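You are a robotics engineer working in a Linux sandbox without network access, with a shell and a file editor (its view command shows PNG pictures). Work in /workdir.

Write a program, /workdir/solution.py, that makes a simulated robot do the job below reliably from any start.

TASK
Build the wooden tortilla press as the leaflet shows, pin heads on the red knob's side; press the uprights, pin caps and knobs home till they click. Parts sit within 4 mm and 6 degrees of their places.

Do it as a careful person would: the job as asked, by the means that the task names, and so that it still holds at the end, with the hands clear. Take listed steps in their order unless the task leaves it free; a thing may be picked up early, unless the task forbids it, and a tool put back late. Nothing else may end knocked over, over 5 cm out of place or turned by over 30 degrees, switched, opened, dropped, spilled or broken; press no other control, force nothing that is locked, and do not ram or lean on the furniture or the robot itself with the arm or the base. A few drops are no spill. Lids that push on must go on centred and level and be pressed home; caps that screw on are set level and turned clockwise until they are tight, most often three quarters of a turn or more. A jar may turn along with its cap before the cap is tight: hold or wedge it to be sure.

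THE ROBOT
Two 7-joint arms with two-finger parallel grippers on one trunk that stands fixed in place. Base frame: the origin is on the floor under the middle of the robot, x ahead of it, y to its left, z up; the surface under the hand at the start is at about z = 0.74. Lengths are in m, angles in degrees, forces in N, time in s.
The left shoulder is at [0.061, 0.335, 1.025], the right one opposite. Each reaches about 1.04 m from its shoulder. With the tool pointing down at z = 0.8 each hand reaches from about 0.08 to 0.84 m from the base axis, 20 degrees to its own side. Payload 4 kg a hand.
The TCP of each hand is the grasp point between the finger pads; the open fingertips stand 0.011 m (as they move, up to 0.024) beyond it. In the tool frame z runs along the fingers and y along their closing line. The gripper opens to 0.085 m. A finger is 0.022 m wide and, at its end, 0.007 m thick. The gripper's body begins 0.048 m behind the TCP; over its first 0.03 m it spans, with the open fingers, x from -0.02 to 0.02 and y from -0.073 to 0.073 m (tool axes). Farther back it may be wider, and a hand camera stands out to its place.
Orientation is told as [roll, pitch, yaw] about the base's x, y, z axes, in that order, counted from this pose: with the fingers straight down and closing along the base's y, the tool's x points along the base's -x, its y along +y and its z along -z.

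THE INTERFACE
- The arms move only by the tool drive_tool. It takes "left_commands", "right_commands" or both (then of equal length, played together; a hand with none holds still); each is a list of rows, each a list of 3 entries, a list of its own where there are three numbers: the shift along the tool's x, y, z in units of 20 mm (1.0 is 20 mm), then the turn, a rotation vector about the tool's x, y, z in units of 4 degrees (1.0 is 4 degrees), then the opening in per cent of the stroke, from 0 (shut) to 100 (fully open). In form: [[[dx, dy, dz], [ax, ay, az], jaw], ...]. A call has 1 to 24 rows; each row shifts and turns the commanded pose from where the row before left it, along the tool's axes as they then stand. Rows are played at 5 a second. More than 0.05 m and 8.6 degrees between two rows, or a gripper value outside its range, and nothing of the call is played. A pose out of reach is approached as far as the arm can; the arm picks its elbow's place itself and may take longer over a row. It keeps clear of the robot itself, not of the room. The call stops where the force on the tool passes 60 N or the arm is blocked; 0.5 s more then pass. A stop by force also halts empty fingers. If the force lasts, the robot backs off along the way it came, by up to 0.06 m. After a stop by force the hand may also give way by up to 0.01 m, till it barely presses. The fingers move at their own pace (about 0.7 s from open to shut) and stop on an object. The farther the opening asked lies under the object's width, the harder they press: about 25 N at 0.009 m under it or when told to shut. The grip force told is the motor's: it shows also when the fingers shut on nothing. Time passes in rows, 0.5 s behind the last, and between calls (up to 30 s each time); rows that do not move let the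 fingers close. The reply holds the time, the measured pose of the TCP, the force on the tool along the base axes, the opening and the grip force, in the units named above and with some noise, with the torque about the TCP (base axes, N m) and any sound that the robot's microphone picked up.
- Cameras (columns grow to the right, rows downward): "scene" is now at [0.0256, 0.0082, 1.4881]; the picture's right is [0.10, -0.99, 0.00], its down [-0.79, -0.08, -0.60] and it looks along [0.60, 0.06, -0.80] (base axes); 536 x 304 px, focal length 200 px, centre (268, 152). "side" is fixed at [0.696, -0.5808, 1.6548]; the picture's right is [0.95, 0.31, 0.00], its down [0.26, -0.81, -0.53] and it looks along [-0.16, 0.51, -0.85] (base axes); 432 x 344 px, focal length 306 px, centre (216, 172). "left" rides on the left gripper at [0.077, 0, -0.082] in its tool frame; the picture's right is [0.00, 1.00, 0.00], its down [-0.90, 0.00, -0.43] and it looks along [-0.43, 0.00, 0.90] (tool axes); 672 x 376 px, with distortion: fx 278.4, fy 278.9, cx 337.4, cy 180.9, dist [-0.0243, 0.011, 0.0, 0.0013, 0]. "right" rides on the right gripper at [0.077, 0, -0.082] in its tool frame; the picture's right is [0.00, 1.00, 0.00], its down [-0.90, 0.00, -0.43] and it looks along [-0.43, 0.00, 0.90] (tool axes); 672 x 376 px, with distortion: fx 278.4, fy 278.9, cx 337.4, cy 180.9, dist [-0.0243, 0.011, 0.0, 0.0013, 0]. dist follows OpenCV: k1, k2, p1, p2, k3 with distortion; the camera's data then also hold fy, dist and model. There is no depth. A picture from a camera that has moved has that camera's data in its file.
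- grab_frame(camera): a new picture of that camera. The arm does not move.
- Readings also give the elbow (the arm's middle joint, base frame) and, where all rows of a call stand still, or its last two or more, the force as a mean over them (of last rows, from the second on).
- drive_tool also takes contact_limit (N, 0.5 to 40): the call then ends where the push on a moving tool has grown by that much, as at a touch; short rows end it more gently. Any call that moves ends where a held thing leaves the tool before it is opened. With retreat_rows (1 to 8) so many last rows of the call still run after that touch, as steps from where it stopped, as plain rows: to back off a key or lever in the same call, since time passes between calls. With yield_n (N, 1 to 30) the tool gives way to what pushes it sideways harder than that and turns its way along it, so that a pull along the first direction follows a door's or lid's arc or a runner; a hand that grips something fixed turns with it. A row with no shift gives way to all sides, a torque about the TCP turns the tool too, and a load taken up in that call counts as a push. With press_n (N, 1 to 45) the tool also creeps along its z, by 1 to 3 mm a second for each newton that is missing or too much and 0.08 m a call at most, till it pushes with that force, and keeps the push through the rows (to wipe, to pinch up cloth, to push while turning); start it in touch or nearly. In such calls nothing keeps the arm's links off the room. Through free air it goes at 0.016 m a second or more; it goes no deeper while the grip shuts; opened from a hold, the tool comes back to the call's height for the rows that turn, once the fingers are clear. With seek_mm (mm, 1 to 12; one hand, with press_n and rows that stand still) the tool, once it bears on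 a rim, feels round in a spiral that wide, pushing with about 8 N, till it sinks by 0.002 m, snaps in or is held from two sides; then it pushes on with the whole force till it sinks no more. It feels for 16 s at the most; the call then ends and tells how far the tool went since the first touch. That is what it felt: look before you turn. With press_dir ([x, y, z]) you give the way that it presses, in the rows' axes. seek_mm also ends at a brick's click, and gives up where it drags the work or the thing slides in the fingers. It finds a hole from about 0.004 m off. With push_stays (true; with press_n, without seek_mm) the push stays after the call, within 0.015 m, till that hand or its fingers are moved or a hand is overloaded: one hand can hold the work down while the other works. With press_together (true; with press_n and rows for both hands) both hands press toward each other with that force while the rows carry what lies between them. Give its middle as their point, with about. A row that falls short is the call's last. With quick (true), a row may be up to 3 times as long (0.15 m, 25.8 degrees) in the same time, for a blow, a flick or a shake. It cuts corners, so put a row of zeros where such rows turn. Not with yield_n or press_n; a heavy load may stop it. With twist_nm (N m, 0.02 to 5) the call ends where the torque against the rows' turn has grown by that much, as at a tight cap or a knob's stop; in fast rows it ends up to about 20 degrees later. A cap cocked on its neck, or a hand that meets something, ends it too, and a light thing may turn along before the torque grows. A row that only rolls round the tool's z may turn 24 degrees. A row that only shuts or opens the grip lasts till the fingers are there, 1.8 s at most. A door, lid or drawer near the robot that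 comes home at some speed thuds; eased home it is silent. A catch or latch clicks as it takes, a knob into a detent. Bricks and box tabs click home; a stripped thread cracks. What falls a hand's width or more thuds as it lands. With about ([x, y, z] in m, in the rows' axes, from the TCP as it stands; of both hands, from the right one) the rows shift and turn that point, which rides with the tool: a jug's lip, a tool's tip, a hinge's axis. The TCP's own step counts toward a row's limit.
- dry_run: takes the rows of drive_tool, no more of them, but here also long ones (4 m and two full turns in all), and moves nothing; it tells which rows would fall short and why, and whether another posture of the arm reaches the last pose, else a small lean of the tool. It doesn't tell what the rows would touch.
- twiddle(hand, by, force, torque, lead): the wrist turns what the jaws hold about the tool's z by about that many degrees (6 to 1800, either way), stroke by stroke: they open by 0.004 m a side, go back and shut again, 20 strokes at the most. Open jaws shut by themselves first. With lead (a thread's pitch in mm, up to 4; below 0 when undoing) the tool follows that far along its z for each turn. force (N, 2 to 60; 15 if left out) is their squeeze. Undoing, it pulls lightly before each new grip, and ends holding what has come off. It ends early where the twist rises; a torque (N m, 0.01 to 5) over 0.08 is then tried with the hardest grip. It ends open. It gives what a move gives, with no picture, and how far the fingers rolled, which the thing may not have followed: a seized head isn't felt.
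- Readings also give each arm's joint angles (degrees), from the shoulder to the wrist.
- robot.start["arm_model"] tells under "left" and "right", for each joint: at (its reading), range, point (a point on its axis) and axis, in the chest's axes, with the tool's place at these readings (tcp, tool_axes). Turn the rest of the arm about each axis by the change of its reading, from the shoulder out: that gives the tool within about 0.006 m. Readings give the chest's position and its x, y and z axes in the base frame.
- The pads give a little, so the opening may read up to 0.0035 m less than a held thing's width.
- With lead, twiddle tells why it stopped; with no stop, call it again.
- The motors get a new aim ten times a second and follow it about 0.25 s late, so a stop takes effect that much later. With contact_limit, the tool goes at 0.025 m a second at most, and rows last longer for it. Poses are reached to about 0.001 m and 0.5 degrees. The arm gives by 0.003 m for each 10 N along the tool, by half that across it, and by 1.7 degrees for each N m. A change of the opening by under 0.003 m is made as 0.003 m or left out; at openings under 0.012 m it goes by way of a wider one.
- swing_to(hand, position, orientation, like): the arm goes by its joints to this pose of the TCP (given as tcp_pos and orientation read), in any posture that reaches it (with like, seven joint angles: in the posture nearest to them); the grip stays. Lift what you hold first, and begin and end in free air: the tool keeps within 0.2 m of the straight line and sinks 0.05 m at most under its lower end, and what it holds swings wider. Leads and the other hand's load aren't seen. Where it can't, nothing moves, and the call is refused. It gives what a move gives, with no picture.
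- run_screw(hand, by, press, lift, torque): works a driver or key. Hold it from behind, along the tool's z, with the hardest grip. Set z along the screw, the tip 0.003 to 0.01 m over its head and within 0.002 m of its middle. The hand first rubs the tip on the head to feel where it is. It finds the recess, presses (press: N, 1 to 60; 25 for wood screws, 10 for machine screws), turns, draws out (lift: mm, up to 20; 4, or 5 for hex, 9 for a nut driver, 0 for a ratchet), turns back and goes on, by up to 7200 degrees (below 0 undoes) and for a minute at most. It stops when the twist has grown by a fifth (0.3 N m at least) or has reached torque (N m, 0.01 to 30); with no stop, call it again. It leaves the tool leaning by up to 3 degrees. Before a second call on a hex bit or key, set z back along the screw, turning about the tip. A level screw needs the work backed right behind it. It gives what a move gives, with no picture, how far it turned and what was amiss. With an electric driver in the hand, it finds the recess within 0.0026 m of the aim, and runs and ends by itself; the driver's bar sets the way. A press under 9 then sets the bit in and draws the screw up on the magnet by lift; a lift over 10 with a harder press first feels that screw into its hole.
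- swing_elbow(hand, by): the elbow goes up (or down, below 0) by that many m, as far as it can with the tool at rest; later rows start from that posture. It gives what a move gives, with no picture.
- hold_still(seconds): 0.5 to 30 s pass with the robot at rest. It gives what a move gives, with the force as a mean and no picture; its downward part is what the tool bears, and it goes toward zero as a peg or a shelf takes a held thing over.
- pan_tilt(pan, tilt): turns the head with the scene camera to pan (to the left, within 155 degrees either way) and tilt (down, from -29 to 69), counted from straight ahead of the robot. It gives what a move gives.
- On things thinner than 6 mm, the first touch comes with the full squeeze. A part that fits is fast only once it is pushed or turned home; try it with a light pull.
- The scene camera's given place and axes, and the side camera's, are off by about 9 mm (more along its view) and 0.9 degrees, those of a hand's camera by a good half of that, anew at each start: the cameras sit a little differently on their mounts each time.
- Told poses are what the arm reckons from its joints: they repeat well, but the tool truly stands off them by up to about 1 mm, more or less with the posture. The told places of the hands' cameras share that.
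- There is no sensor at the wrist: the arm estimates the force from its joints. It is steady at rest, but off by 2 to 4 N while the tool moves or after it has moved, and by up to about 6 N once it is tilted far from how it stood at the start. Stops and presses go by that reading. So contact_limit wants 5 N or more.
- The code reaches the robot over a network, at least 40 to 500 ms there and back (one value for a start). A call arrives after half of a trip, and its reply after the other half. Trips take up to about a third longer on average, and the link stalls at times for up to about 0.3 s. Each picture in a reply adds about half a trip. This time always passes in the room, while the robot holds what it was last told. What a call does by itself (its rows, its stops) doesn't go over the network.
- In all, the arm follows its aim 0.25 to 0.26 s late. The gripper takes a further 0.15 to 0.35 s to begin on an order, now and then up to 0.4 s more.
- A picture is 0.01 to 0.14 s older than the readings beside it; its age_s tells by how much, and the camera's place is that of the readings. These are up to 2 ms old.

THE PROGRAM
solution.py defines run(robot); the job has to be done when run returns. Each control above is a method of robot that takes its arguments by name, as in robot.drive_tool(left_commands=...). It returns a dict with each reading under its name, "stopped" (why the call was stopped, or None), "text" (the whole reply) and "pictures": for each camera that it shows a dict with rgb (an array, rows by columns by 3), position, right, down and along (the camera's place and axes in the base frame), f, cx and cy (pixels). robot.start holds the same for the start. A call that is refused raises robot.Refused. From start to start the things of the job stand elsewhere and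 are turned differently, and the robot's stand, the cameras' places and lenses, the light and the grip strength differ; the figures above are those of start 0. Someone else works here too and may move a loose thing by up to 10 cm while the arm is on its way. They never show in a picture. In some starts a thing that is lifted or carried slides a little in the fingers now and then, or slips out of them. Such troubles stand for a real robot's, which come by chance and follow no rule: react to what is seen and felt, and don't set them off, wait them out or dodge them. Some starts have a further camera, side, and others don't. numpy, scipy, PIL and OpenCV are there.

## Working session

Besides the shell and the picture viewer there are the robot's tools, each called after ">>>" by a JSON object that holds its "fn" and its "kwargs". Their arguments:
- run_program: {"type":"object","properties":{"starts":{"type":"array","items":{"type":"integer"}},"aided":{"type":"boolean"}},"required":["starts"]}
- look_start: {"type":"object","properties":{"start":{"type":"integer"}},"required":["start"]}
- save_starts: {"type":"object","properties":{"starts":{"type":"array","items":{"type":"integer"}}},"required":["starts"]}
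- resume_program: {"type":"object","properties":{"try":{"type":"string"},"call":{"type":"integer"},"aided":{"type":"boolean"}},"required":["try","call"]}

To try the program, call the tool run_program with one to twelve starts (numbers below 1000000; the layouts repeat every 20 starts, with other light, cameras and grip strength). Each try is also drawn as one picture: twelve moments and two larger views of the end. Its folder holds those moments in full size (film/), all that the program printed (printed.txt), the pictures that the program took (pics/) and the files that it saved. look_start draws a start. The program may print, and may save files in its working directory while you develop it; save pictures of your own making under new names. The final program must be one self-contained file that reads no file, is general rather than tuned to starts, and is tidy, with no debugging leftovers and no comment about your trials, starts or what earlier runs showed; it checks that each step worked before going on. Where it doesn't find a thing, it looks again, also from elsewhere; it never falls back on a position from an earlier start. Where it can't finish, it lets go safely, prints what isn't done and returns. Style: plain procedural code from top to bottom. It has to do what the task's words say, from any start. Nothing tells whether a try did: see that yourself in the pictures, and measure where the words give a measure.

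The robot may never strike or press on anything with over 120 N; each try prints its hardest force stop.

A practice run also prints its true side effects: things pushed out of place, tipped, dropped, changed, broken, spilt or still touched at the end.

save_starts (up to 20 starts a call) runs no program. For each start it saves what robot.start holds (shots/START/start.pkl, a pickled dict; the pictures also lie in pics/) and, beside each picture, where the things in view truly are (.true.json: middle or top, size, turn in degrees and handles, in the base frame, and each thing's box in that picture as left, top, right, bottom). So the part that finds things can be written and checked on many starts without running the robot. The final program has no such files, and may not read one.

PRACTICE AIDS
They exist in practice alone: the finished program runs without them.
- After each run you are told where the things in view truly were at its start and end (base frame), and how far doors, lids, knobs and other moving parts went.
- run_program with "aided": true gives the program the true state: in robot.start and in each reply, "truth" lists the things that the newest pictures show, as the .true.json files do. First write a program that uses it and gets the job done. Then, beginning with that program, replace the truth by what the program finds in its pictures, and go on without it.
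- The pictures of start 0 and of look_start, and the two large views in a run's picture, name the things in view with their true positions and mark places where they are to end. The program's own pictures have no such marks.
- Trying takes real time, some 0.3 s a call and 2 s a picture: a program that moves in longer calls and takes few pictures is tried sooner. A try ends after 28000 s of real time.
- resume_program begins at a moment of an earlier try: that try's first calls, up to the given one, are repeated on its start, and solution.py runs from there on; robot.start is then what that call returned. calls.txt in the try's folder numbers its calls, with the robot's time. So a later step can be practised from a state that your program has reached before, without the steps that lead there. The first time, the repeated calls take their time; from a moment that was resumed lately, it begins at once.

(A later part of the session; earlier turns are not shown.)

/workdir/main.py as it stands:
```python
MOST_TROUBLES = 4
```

View /workdir/pics/a.png

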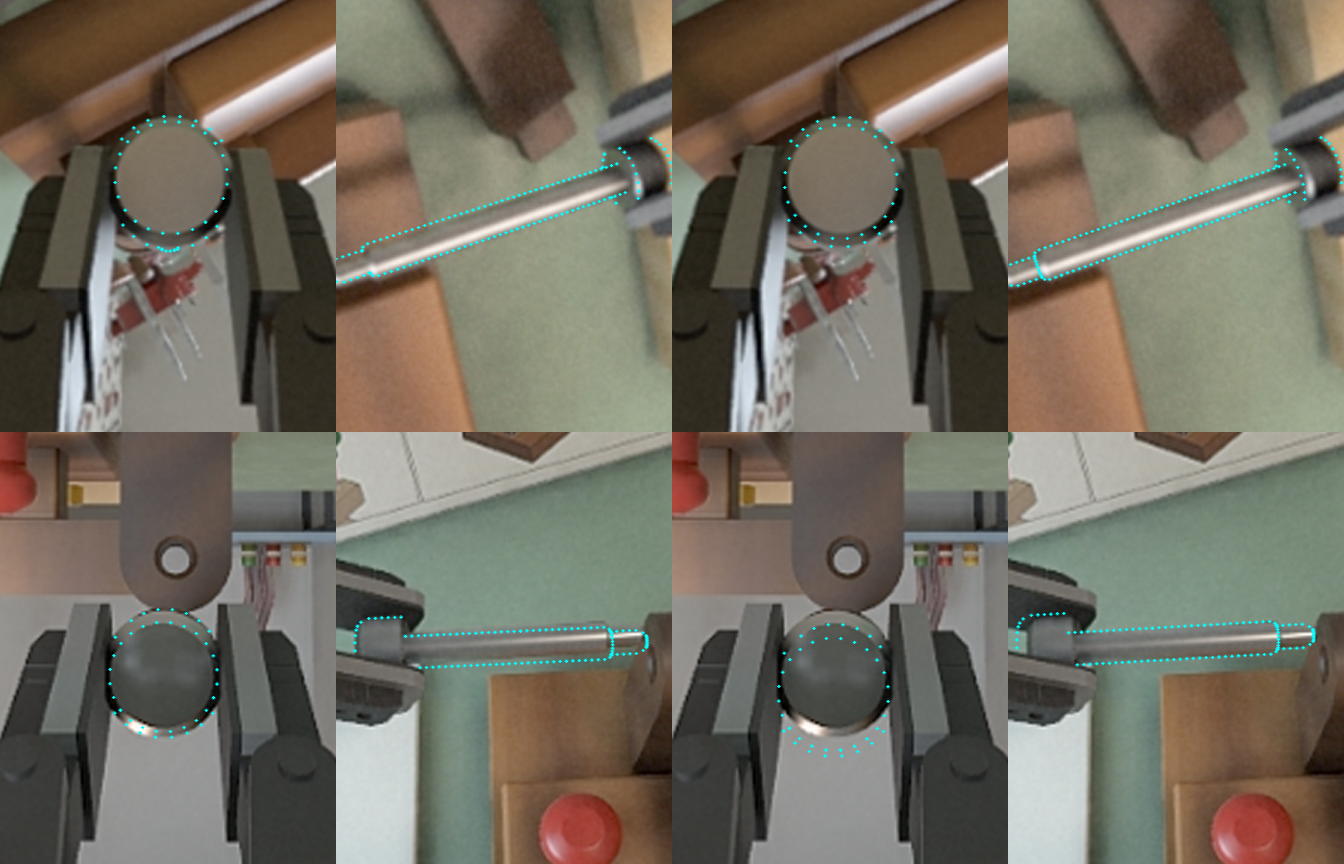

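```bash
cd /workdir && wc -l p*.py dbg.py main.py && cat p5_c_task.py
```

```text
   247 p1_geom.py
   159 p2_fit.py
   335 p3_find.py
   526 p4_arm.py
   271 p5_a_plan.py
   239 p5_b_see.py
   717 p5_c_task.py
    79 dbg.py
     1 main.py
  2574 total


# ---------------------------------------------------------------- taking, laying down and sliding

ARM_GIVE = 0.0005     # m for each N
MOST_TROUBLES = 9     # in a row
TROUBLES = (RuntimeError, ValueError, LookupError, cv2.error)
PECKS = 0.0012 * np.array([(0, 0), (0, 0), (1, 0), (-1, 0), (0, 1), (0, -1), (2, 0), (-2, 0), (0, 0)])


def actual_grasp(hand):
    return {**NOW[hand + " grasp"], "pose": inv(HELD[hand][1])}


def bounds(view, name, pose):
    pixels = project(view, carry(pose, shape(name)["corners"]))[0]
    return np.array([pixels.min(0), pixels.max(0)])


def grip_freedom(hand, shifts=0.001, degrees=1.5, roll=0.6):
    """A held part slides between the pads, and turns about their closing line. It hardly rolls between them."""
    return freedom((shifts, 0.0005, shifts), (roll, degrees, roll), tool(hand)[:3, :3])


def slid_pose(hand, views):
    """The quality and the pose of the held part's best fit. That it has slid in the fingers is believed only
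    where that fits clearly better. A knob's round head may also have rolled."""
    (name, grip), here = HELD[hand], views[0]["tools"][hand]
    rolls = [turn(unit(np.cross(EY, grip[:3, 2])), angle) for angle in (-24, -16, -8, 8, 16, 24) if "knob" in name]
    slips = [shift(x, 0, z) for x, z in [(0, 0), *circle(0.006, 6)]] + rolls
    pads = shift(0, 0, tip_reach(gap(hand)) - 0.009)
    starts = [here @ pads @ slip @ turn(EY, angle) @ inv(pads) @ grip for slip in slips for angle in (-12, 0, 12)]
    kept = refit(name, views, world(), [here @ grip], grip_freedom(hand))
    slid = refit(name, views, world(), starts, grip_freedom(hand, 0.003, 6, 4 if rolls else 0.6))
    return slid if slid[0] > (1.22 if kind(name) in ROUND else 1.05) * kept[0] else kept


def check_grip(hand, view):
    """Finds out from the picture how the part sits in the fingers now. Where it seems to have slid,
    the other hand's camera is asked too; a cap shows too little of itself to be judged without it."""
    (name, grip), here = HELD[hand], view["tools"][hand]
    check_hold(hand)
    quality, pose = refit(name, [view], world(), [here @ grip], grip_freedom(hand))
    dbg("grip", name, quality, *grip_change(here, grip, pose))
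    better, slid = slid_pose(hand, [view]) if quality < 0.6 else (quality, pose)
    if better > max(SEEN, quality + 0.08) and np.abs(bounds(view, name, slid) - bounds(view, name, pose)).max() > 3:
        dbg("grip again", name, better, *grip_change(here, grip, slid))
        across = look_across(hand)
        if across:
            quality, pose = slid_pose(hand, [view, across])
            dbg("grip across", name, quality, *grip_change(here, grip, pose), across["id"])
        elif better > quality + 0.25 and kind(name) != "cap":
            quality, pose = better, slid
    if quality > 0.25:
        HELD[hand] = name, inv(here) @ pose


def open_up(hand):
    """Opens the empty fingers as far as there is room, out of the camera's way."""
    maps = ground()
    set_jaws(hand, next((wide for wide in (STROKE, 0.06, 0.04) if np.isfinite(crowding(maps, tool(hand)[None], wide)[0])), gap(hand)))


def sight(hand, name=None, free=ON_TABLE):
    """Takes a picture, and corrects from it the poses of what the hand holds and of the named part."""
    view = snap(hand)
    if hand in HELD:
        check_grip(hand, view)
    need(name is None or confirm(name, [view], free=free, least=0.3), f"the {name} isn't where it was")
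    dbg("sight", view["id"], truth_of(name), truth_of(HELD.get(hand, [None])[0]))
    return view


def feel(hand, goal, limit=7):
    """Moves gently to the goal or to the first touch; tells how far short it stopped."""
    slide(hand, goal, 0.005, contact_limit=limit)
    return apart(tool(hand), goal)[0]


def rise(hand, by=HOVER):
    slide(hand, within_reach(hand, moved(tool(hand), by * EZ), 0, 0.73), 0.02)


def close_on(choice, sequels):
    """Brings the hand down around the part, in a posture that also suits one of the sequels of poses, and shuts it.
    Returns the tool's pose in the part's frame."""
    name, hand = choice["name"], choice["hand"]
    dbg("take", name, hand, "cost", choice["cost"], "lean", lean_of(choice["grasp"]["pose"]), lean_of(choice["tool"]), "open", choice["opening"], choice.get("layover") is not None)
    offset = inv(PARTS[name]) @ choice["tool"]
    park(OTHER[hand])
    need(any(go(hand, [moved(choice["tool"], HOVER * EZ), choice["tool"], *sequel]) for sequel in sequels),
         f"the {hand} arm can't get to the {name}")
    set_jaws(hand, choice["opening"])
    sight(hand, name)
    goal = PARTS[name] @ offset
    settle(hand, moved(goal, 0.035 * EZ))
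    need(feel(hand, goal) < 0.0025, f"the fingers met something beside the {name}")
    settle(hand, goal)
    set_jaws(hand, 0)
    NOW[hand + " grasp"] = choice["grasp"]
    dbg("shut", gap(hand), NOW[hand + "_gripper_force"], F(hand))
    need(holds_on(hand), f"the fingers missed the {name}")
    return offset


def carryings(choice, goal):
    """The paths along which the tool may carry the part to its goal."""
    name, hand, maps = choice["name"], choice["hand"], ground(choice["name"])
    offset, lifted = inv(PARTS[name]) @ choice["tool"], moved(choice["tool"], HOVER * EZ)
    (waiting, inmost), = at_goal(hand, name, [{**choice["grasp"], "pose": offset}], goal, maps)[1]
    cloud = np.vstack([*hand_cloud(choice["grasp"]["width"]), carry(inv(offset), part_cloud(name))])
    paths = [flight(hand, lifted, moved(waiting, 0.025 * EZ), long_way, maps, cloud) for long_way in (False, True)]
    return [[lifted, *path, waiting, inmost] for path in paths if path]


def take(choice, sequels=()):
    name, hand = choice["name"], choice["hand"]
    NOW["choice"] = choice
    HELD[hand] = name, inv(close_on(choice, [*sequels, []]))
    NOW[hand + " origin"] = PARTS.pop(name)
    rise(hand)
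    sight(hand)


def release(hand, opening, back=(0, 0, 0)):
    """Opens the fingers, draws them back by the shift and takes them up; returns the part's name."""
    name, grip = HELD.pop(hand)
    note(name, tool(hand) @ grip)
    set_jaws(hand, opening)
    if np.any(back):
        slide(hand, moved(tool(hand), back), 0.01)
    rise(hand)
    return name


def lay_down(hand, first=()):
    """Lays the held part down in the first of these poses that the hand can manage; else on any free place,
    or back where it came from. Where the fingers stand out under it, it is let go just over the place."""
    park(OTHER[hand])
    name, maps = load(hand), ground(load(hand))
    places = layovers(name, maps)
    for pose, drop in [(p, 0) for p in [*first, *places, NOW[hand + " origin"]]] + [(p, z) for z in (0.004, 0.009) for p in places]:
        (cost,), ((goal,),), (opening,) = at_rest(hand, name, [actual_grasp(hand)], moved(pose, drop * EZ), RELEASE_ROOM, maps)
        resting = goal @ HELD[hand][1]
        if np.isfinite(cost) and go(hand, [moved(goal, 0.03 * EZ), goal], maps):
            check_grip(hand, snap(hand))
            feel(hand, moved(resting @ inv(HELD[hand][1]), -0.0005 * EZ), 5)
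            release(hand, opening)
            note(name, moved(resting, -drop * EZ))
            sight(hand, name)
            return
    need(False, f"there is no place to lay the {name} down")


def push_direction(hand, direction):
    return list(tool(hand)[:3, :3].T @ direction)


def reach_for(name, face, most, by=(0, 0, 0), hands=HANDS):
    """Takes the fingertips of one of the hands over a face of the part, looks at it once more and shuts them.
    Returns the hand and its pose on the face, in the part's frame."""
    maps = ground()
    options = [(cost, hand, pose) for hand in hands for pose, cost in zip(*pokes(hand, face, maps, most, by))]
    for _, hand, pose in sorted(options, key=lambda o: o[0])[:24:2]:
        if OTHER[hand] in hands:
            park(OTHER[hand])
        near = moved(pose, 0.015 * face[:3, 2])
        if go(hand, [moved(near, 0.03 * EZ), near, moved(pose, by)], maps):
            dbg("poke", name, hand, lean_of(pose), _)
            offset = inv(PARTS[name]) @ pose
            open_up(hand)
            sight(hand, *(("base", ON_BASE) if name in BUILT else (name,)))
            set_jaws(hand, 0)
            return hand, offset
    need(False, f"no hand can get to the {name}")


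def top_of(name):
    spot = carry(PARTS[name], EZ * PIN_HEAD / 2) if name in PIN_SHAFT else middle_of(name)
    return frame(at=np.append(spot[:2], height_at(heights({name: PARTS[name]}), spot)))


def touch_top(name, most, by=(0, 0, 0)):
    """Sets the shut fingertips of a hand on top of the part; returns the hand."""
    hand, offset = reach_for(name, top_of(name), most, by)
    slide(hand, moved(PARTS[name] @ offset, 0.01 * EZ))
    need(feel(hand, moved(PARTS[name] @ offset, -0.005 * EZ), 5) < 0.01, f"the fingers met something above the {name}")
    return hand


def follow_up(hand, name, by):
    """Lifts the hand from a part that it slid, and looks where the part is now."""
    rise(hand, 0.07)
    note(name, moved(PARTS[name], by))
    open_up(hand)
    starts = [moved(PARTS[name], -share * by) for share in (0, 0.1, 0.2, 0.35)]
    need(confirm(name, [snap(hand)], starts, ON_TABLE, 0.6), f"the {name} didn't slide as it should")


def drag(name, by):
    """Slides a light part over the table, with the shut fingertips pressed on its top."""
    dbg("drag", name, by)
    hand = touch_top(name, 45, by)
    pressing = {"press_n": 8, "press_dir": push_direction(hand, -EZ)}
    drive(hand, [], rest=3, **pressing)
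    slide(hand, moved(tool(hand), by), 0.005, **pressing)
    follow_up(hand, name, by)


def draw_base_near():
    """If the base's far end is hard to reach, pulls the base nearer by a pair of its mortises or by an upright."""
    far = carry(PARTS["base"], shape("base")["corners"])[:, 0].max()
    ways = [np.array([-x, y, 0]) for x in np.arange(far - 0.67, 0.025, -0.015) for y in (0, 0.012, -0.012, 0.03, -0.03)]
    ways = clear_slides("base", ways) if far > 0.72 and not HELD else []
    handles = ["base"] + [name for name in HOME if kind(name) in ("cheek", "post")] if ways else []
    choice = min((easiest(name, ((0.0018, 0),) if name == "base" else PICK_ROOM) for name in handles),
                 key=lambda c: c["cost"], default={"cost": np.inf})
    if np.isfinite(choice["cost"]):
        hand = choice["hand"]
        close_on(choice, [[moved(choice["tool"], ways[0])]])
        start = tool(hand)
        slide(hand, moved(start, ways[0]), 0.005, contact_limit=30)
        by = (tool(hand) - start)[:3, 3] * (1, 1, 0)
        dbg("pulled", ways[0], by, F(hand))
        set_jaws(hand, choice["opening"])
        follow_up(hand, "base", by)


def loose_parts():
    return [name for name in PARTS if name not in BUILT and name not in FLOORED]


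def turn_up(choice):
    """Turns the lever up from its side: it is set on one edge, past its balance, and wiped over by the upper finger."""
    name, hand = choice["name"], choice["hand"]
    up = np.sign(PARTS[name][2, 0])
    edge = np.array([-0.012 * up, 0, -0.013])
    take(choice)
    maps = ground(name)
    for pose in layovers(name, maps):
        tipped, back = pose @ frame(at=edge) @ turn(EY, -40 * up) @ frame(at=-edge), 0.035 * up * pose[:3, 0]
        courses = np.array([[moved(tipped, back), tipped]])
        (cost,), ((_, goal),), (opening,) = holds(hand, name, [actual_grasp(hand)], courses, RELEASE_ROOM[:2], maps)
        if np.isfinite(cost) and go(hand, [moved(goal, 0.03 * EZ), goal, moved(goal, back)], maps):
            feel(hand, moved(goal, -0.0005 * EZ), 5)
            release(hand, opening, back)
            note(name, pose)
            sight(hand, name)
            return
    need(False, f"there is no room to turn the {name} up")


def set_aside(name):
    """Lays the part on a free place, if it can be grasped."""
    choice = easiest(name)
    if np.isfinite(choice["cost"]):
        take(choice)
        lay_down(choice["hand"])
    return np.isfinite(choice["cost"])


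def unblock(name, goal):
    """Where no grasp serves: turns the lever up, lays elsewhere what lies close to the part or to its goal, or nudges the part."""
    choice = easiest(name)
    if name == "lever" and np.isfinite(choice["cost"]) and not choice["grasp"]["final"]:
        return turn_up(choice)
    spots, near = (goal[None, :3, 3], 0.15) if np.isfinite(choice["cost"]) else (carry(PARTS[name], part_cloud(name)), 0.04)
    others = [(clearance(other, carry(inv(PARTS[other]), spots)).min(), other) for other in loose_parts() if other != name]
    if not any(set_aside(other) for distance, other in sorted(others) if distance < near):
        ways = clear_slides(name, 0.04 * slide_ways(name))
        need(ways, f"the {name} can't be grasped")
        drag(name, ways[len(ways) // 2])


def on_base(name):
    """Whether the part lies on the base, or leans on it."""
    points = carry(inv(PARTS["base"]) @ PARTS[name], part_cloud(name))
    return ((np.abs(points) < shape("base")["size"] / 2)[:, :2].all(1) & (points[:, 2] > -0.003)).mean() > 0.1


def fetch(part, goal, extra):
    """Gets a part of this kind into a hand, gripped so that it can go to its goal."""
    for _ in range(6):
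        names = [name for name in loose_parts() if kind(name) == part]
        need(names, f"no {part} is found")
        choice = min((plan(name, goal, extra) for name in names), key=lambda o: (o["cost"] - 9 * on_base(o["name"]), o["pick"]))
        (cost, by), name = min((best_slide(name), name) for name in names) if choice["pick"] > 2.5 else ((np.inf, None), None)
        if cost + 2 < choice["pick"]:
            drag(name, np.array(by))
        elif np.isinf(choice["cost"]):
            unblock(choice["name"], goal)
        elif choice["layover"] is None:
            return take(choice, carryings(choice, goal))
        else:
            take(choice)
            lay_down(choice["hand"], [choice["layover"]])
    need(False, f"no good grip on a {part} is found")


# ---------------------------------------------------------------- the steps of the leaflet

def seating(part, seat, host="base"):
    return {"part": part, "seat": seat, "host": host}


PIN_STEPS = {"long pin": seating("long pin", shift(CHEEK_X + 0.009, SLOT_Y, CHEEK_HOLE) @ turn(EY, 90)),
             "short pin": seating("short pin", shift(POST_X + 0.009, -SLOT_Y, POST_HOLE) @ turn(EY, 90))}


def pair(part, x, y):
    """The steps for two uprights, the farther one first."""
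    return [seating(part, shift(side * x, y, 0)) for side in sorted((1, -1), key=lambda s: -s * PARTS["base"][0, 0])]


def leaflet_steps():
    return (pair("cheek", CHEEK_X, SLOT_Y)
            + [seating("plate", HINGED["plate"]),
               PIN_STEPS["long pin"],
               seating("cap", shift(0, 0, -2 * CHEEK_X - 0.018) @ turn(EY, 180), "long pin"),
< truncated lines 331-377 >
...se isn't where it was")
    if job["host"] in HINGED:
        confirm_hinged(job["host"], [view])
    settle(hand, tool_for(hand, job, out + 0.003))


def short_of_home(name, job):
    """How far the part stands out from its place, how far it is off to the side, and by how many degrees it is askew."""
    off = inv(goal_of(job)) @ world()[name]
    if name in HINGED:
        hole = np.array([0, SLOT_Y, CHEEK_HOLE]) * (name == "plate")
        return off[2, 3], np.linalg.norm((carry(off, hole) - hole)[:2]), apart(off, np.eye(4))[1]
    return off[2, 3], np.linalg.norm(off[:2, 3]), np.degrees(np.arccos(min(off[2, 2], 1)))


def press(hand, direction, push, **options):
    drive(hand, [], rest=8, press_n=push, press_dir=push_direction(hand, direction), **options)


def line_up_across(hand, job):
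    """Corrects how the held part stands to its place, by a picture of both from each of the hands."""
    name, host, view = load(hand), job["host"], snap(hand)
    across = look_across(hand)
    if across:
        pose = slid_pose(hand, [view, across])[1]
        across["sway"] = freedom((0.002,) * 3, (0.3,) * 3)
        groups = [([name], grip_freedom(hand)), (list(with_riders(host, PARTS[host])), ON_BASE)]
        poses, found = fit([view, across], {**world(), name: pose}, groups, (6, 5, 4, 3, 2, 2, 1.5, 1.5))
        dbg("across", name, found.ravel(), *grip_change(tool(hand), HELD[hand][1], poses[name]), (np.array(apart(PARTS[host], poses[host])) * (1000, 1)).round(1), across["id"])
        if (found[:, 0] > 0.35 * found[:, 1]).all():
            HELD[hand] = name, inv(view["tools"][hand]) @ poses[name]
            note(host, poses[host])
        dbg("now", rel(job, hand), truth_of(host), truth_of(name))


def is_in(hand, job):
    """Whether the held part is as far in its place as the fingers may take it. One that has clicked is home."""
    if NOW["clicked"]:
        HELD[hand] = load(hand), inv(tool(hand)) @ goal_of(job) @ job["spin"]
    return short_of_home(load(hand), job)[0] < job["short"] + 0.004


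def on_rim(hand, job):
    return short_of_home(load(hand), job)[0] > 0.7 * travel(load(hand))


def follow_base(hand, shifts=()):
    """How well a new picture shows the base where it was, or moved by one of the shifts; there it is noted."""
    quality, pose = refit("base", [snap(hand)], world(), [moved(PARTS["base"], by) for by in (0 * EZ, *shifts)], ON_BASE)
    if len(shifts) and quality > SEEN:
        note("base", pose)
    return quality


def check_base(hand, inward):
    """How well the base shows after a part was pushed at it that way. If it gave way, it is followed."""
    quality = follow_base(hand)
    dbg("base check", quality)
    if quality < 0.3:
        quality = follow_base(hand, [*np.column_stack([circle(0.009, 6), np.zeros(6)]), *np.outer((0.015, 0.03), inward * (1, 1, 0))])
        dbg("base followed", quality, truth_of("base"))
    return quality


def comes_out(hand, job, quality):
    """Draws the held part out of its place again. If the base no longer shows with about that quality where
    it was, it has come along: then the part sits fast, and is put back."""
    start, outward = tool(hand), goal_of(job)[:3, 2]
    first = 0.015 * (1 + outward[2])
    way = max(travel(load(hand)) + 0.01 - short_of_home(load(hand), job)[0], first)
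    slide(hand, moved(start, first * outward), 0.005)
    free = quality < 0.35 or follow_base(hand) > 0.6 * quality
    slide(hand, moved(start, way * outward * free), 0.01)
    return free


def get_in(hand, job):
    """Slides the held part into its place as far as the fingers may go. Where it catches, the other hand's camera
    has a look; then it is tried a little to the sides, first along the line of sight, and at last in a spiral.
    It is drawn out again unless it went in."""
    name, inward, aside = load(hand), -goal_of(job)[:3, 2], np.zeros(3)
    across = unit(np.cross(inward, goal_of(job)[:3, 3] - (tool(hand) @ MOUNT[hand])[:3, 3]))
    for attempt, peck in enumerate(PECKS):
        if attempt == 1:
            slide(hand, moved(tool(hand), -0.005 * inward * on_rim(hand, job)), rest=2)
            line_up_across(hand, job)
        if attempt and on_rim(hand, job):
            aside = peck @ [np.cross(across, inward), across]
            settle(hand, moved(tool_for(hand, job, travel(name) + 0.003), aside))
        feel(hand, moved(tool_for(hand, job, job["short"] - 0.001), aside))
        dbg("felt", rel(job, hand), F(hand))
        check_hold(hand)
        if not is_in(hand, job) and (attempt or not on_rim(hand, job)):
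            press(hand, inward, 10, **({"seek_mm": 4} if attempt == len(PECKS) - 1 else {}))
            dbg("pressed", rel(job, hand), F(hand))
        if is_in(hand, job) or attempt == len(PECKS) - 1:
            quality = check_base(hand, inward)
            if is_in(hand, job):
                break
    went_in = is_in(hand, job) and (NOW["clicked"] or quality > 0.25 and short_of_home(name, job)[1] < 0.005)
    need(went_in or not comes_out(hand, job, quality), f"the {name} doesn't go into its place")


def leave(hand, job):
    """Lets go of the part in its place, and looks how it sits there; returns its name."""
    outward = goal_of(job)[:3, 2]
    name = release(hand, job["opening"], outward * min(travel(load(hand)) + 0.005 - job["short"], 0.03) * (outward[2] < 0.5))
    BUILT[name] = inv(PARTS["base"]) @ PARTS[name]
    look_over(hand, name, job)
    return name


def seated(name, job, out=0.0):
    """The part's pose when it is true to its place, but stands so far out."""
    off = inv(goal_of(job)) @ PARTS[name]
    yaw = np.degrees(np.arctan2(off[1, 0], off[0, 0]))
    return goal_of(job) @ shift(0, 0, out) @ turn(EZ, yaw if kind(name) in ROUND else 180 * round(yaw / 180))


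def look_over(hand, name, job):
    """Finds out from a picture how the part sits in its place."""
    open_up(hand)
    out = short_of_home(name, job)[0]
    left_at, out = PARTS[name] @ shift(0, 0, max(-out, 0)), max(out, 0) * (name not in HINGED and not NOW["clicked"])
    note(name, seated(name, job, out))
    view = sight(hand, "base", ON_BASE)
    if job["host"] in HINGED:
        confirm_hinged(job["host"], [view])
    free = freedom((0.002, 0.002, 0.0003 if name in HINGED else 0.002), (0.3, 0.3, 1.5), PARTS[name][:3, :3])
    need(confirm(name, [view], [seated(name, job, out), left_at], free, 0.33), f"the {name} isn't in its place")
    dbg("sits", name, rel(job, None, name), truth_of(name))


def plug(job, name):
    """An upright or a knob: set in its place and pressed till it clicks."""
    if name is None:
        hand = bring(job)
        line_up(hand, job)
        get_in(hand, job)
        press(hand, -EZ, 36)
        dbg("pressed home", rel(job, hand), F(hand))
        name = leave(hand, job)
    if not NOW["clicked"]:
        hand = touch_top(name, 30)
        press(hand, -EZ, 44)
        rise(hand)
        note(name, seated(name, job))
        look_over(hand, name, job)
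    return name


def lay_in(job, name):
    """The plate or the lever: laid between its uprights, with its hole in line with theirs."""
    if name is None:
        hand = bring(job)
        line_up(hand, job)
        get_in(hand, job)
        name = leave(hand, job)
    return name


def end_face(name):
    """The outer end of a pin's head or of a cap."""
    return PARTS[name] @ shift(0, 0, shape(name)["corners"][:, 2].max())


def push_end(name, job, hands=HANDS):
    """Pushes a pin or a cap gently towards home with the shut fingertips, and stays there; returns the hand."""
    hand, offset = reach_for(name, end_face(name), 90, hands=hands)
    slide(hand, moved(PARTS[name] @ shift(0, 0, 0.015) @ offset, 0.01 * EZ))
    settle(hand, PARTS[name] @ shift(0, 0, 0.006) @ offset)
    feel(hand, seated(name, job, -0.001) @ offset)
    note(name, seated(name, job, (inv(goal_of(job)) @ tool(hand) @ inv(offset))[2, 3]))
    dbg("pushed", rel(job, None, name), F(hand))
    return hand


def leave_end(hand, name):
    slide(hand, moved(tool(hand), 0.01 * PARTS[name][:3, 2]))
    rise(hand)


def run_through(job, name):
    """A pin: led through the holes, then pushed up to its head."""
    if name is None:
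        hand = bring(job)
        line_up(hand, job)
        get_in(hand, job)
        name = leave(hand, job)
    hand = push_end(name, job)
    leave_end(hand, name)
    look_over(hand, name, job)
    return name


def shift_both(shifts):
    count = int(max(np.linalg.norm(by) for by in shifts.values()) / 0.002) + 2
    act("drive_tool", **{hand + "_commands": [[list(tool(hand)[:3, :3].T @ by / count / 0.02), [0, 0, 0], jaw(hand)]] * count
                         + still_rows(hand, 2) for hand, by in shifts.items()})


def squeeze(hand, inward):
    """Presses both hands towards each other, ever harder, till a click is heard; then eases them off together."""
    resting = {h: force(h) for h in HANDS}
    sunk = {h: np.zeros(3) for h in HANDS}
    for push in (14, 22, 29, 36, 42, 46, 46):
        shifts = {h: ARM_GIVE * (force(h) - resting[h] + push * inward * (1 if h == hand else -1)) for h in HANDS}
        shift_both(shifts)
        sunk = {h: sunk[h] + shifts[h] for h in HANDS}
        dbg("squeeze", push, *[(F(h), (sunk[h] * 1000).round(1), tool(h)[:3, 3]) for h in HANDS])
        if NOW["clicked"] or NOW["stopped"]:
            break
    shift_both({h: -sunk[h] for h in HANDS})
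    dbg("eased", *[(F(h), tool(h)[:3, 3]) for h in HANDS])


def cap_pin(job, name):
    """A cap: pushed on the pin's end till it clicks, while the other hand backs the pin's head."""
    host = job["host"]
    if name is None:
        hand = bring(job)
        sight(hand)
        push_end(host, PIN_STEPS[host], [OTHER[hand]])
        line_up(hand, job)
        get_in(hand, job)
        squeeze(hand, -goal_of(job)[:3, 2])
        leave_end(OTHER[hand], host)
        name = leave(hand, job)
    if not NOW["clicked"]:
        hand = OTHER[push_end(host, PIN_STEPS[host])]
        push_end(name, job, [hand])
        squeeze(hand, -goal_of(job)[:3, 2])
        leave_end(OTHER[hand], host)
        leave_end(hand, name)
        look_over(hand, name, job)
    return name


METHODS = {"cheek": plug, "post": plug, "red knob": plug, "green knob": plug, "plate": lay_in, "lever": lay_in,
           "long pin": run_through, "short pin": run_through, "cap": cap_pin}


def occupant(job):
    """The part that already stands in the step's place, home or not."""
    for name in [name for name in PARTS if kind(name) == job["part"] and name not in HOME]:
        out, aside, askew = short_of_home(name, job)
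        if name in HINGED:
            if abs(out) < 0.003 and aside < 0.0018 and askew < 2:
                return name
        elif -0.003 < out < travel(name) - 0.004 and aside < 0.004 and askew < 8:
            return name
    return None


def carry_out(job):
    need(job["host"] in PARTS, f"the {job['host']} isn't found")
    for hand in list(HELD):
        if (kind(load(hand)) != job["part"] or occupant(job)
                or np.isinf(at_goal(hand, load(hand), [actual_grasp(hand)], goal_of(job), ground(load(hand)))[0][0])):
            lay_down(hand)
    draw_base_near()
    name = occupant(job)
    for other in [other for other in BUILT if other not in HOME]:
        del BUILT[other]
    if name is not None:
        BUILT[name] = inv(PARTS["base"]) @ PARTS[name]
    elif not HELD:
        for other in [other for other in loose_parts() if kind(other) != job["part"] and on_base(other)]:
            set_aside(other)
        extra = dict.fromkeys(HANDS, 0.0)
        for hand in HANDS if job["part"] == "cap" else ():
            crossed = ARM[hand]["side"] * goal_of(job)[1, 2] < -0.4
            extra[hand] = min(pokes(OTHER[hand], end_face(job["host"]), ground())[1], default=np.inf) + 10 * crossed
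        fetch(job["part"], goal_of(job), extra)
    NOW["clicked"] = False
    name = METHODS[job["part"]](job, name)
    need(occupant(job) == name and short_of_home(name, job)[0] < 0.003, f"the {name} isn't fully in its place")
    if name not in HINGED:
        note(name, seated(name, job))
    HOME.append(name)


# ---------------------------------------------------------------- the whole job

def clear_hands():
    """Lifts both hands from the work; fingers that hold no known part open first."""
    for hand in HANDS:
        if hand in HELD and not holds_on(hand):
            LOST[load(hand)] = tool(hand) @ HELD[hand][1]
            del HELD[hand]
        if tool(hand)[2, 3] < TABLE["z"] + 0.16:
            if hand not in HELD and gap(hand) > 0.004 and NOW[hand + "_gripper_force"] > 5:
                set_jaws(hand, gap(hand) + 0.008)
            rise(hand, 0.03 if hand in HELD else 0.07)


def recover(troubles):
    """Makes ready for a new attempt after so many troubles in a row. A part that nothing holds in its place yet is
    doubted. The one that gave trouble is mostly laid down, and looked at anew."""
    if HOME and HOME[-1] in (*HINGED, *PIN_SHAFT) and len(BUILT) == len(HOME):
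        HOME.pop()
    clear_hands()
    offset, was = 0.03 * (troubles % 3 - 1), PARTS["base"]
    for hand in list(HELD):
        take_stock(offset)
        if troubles % 3 == 2 or troubles == 1 and apart(was, PARTS["base"])[0] > 0.01:
            return
        lay_down(hand)
    if FAILED and FAILED[-1]["name"] not in BUILT:
        forget(FAILED[-1]["name"])
    take_stock(offset)


def stand_down():
    """Lays down what the hands still hold, and takes them away from the work."""
    clear_hands()
    for hand in list(HELD):
        lay_down(hand)
    for hand in HANDS:
        park(hand)


def run(robot):
    NOW.update(robot.start, robot=robot)
    load_arms(robot.start)
    steps, furthest, troubles, shaken = [], 0, 0, False
    dbg(dev_start(robot, steps))
    while len(HOME) < max(len(steps), 1) and troubles < MOST_TROUBLES:
        try:
            if not steps:
                get_bearings(0.03 * ((troubles + 1) % 3 - 1))
                steps = leaflet_steps()
            elif shaken:
                recover(troubles)
            dbg("STEP", len(HOME), steps[len(HOME)]["part"])
            checkpoint("step", steps=steps)
            carry_out(steps[len(HOME)])
            shaken = False
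        except (*TROUBLES, robot.Refused) as trouble:
            print("Trouble:", trouble)
            dbg("TROUBLE", trouble, "" if type(trouble) is RuntimeError else __import__("traceback").format_exc())
            troubles, shaken = troubles + 1, True
            FAILED.extend(filter(None, [NOW.pop("choice", None)]))
        if len(HOME) > furthest:
            furthest, troubles = len(HOME), 0
            FAILED.clear()
    try:
        stand_down()
    except (*TROUBLES, robot.Refused) as trouble:
        print("Trouble:", trouble)
    left = [job["part"] for job in steps[len(HOME):]] if steps else ["everything"]
    print("Not done: " + ", ".join(left) if left else "The press is built.")
```

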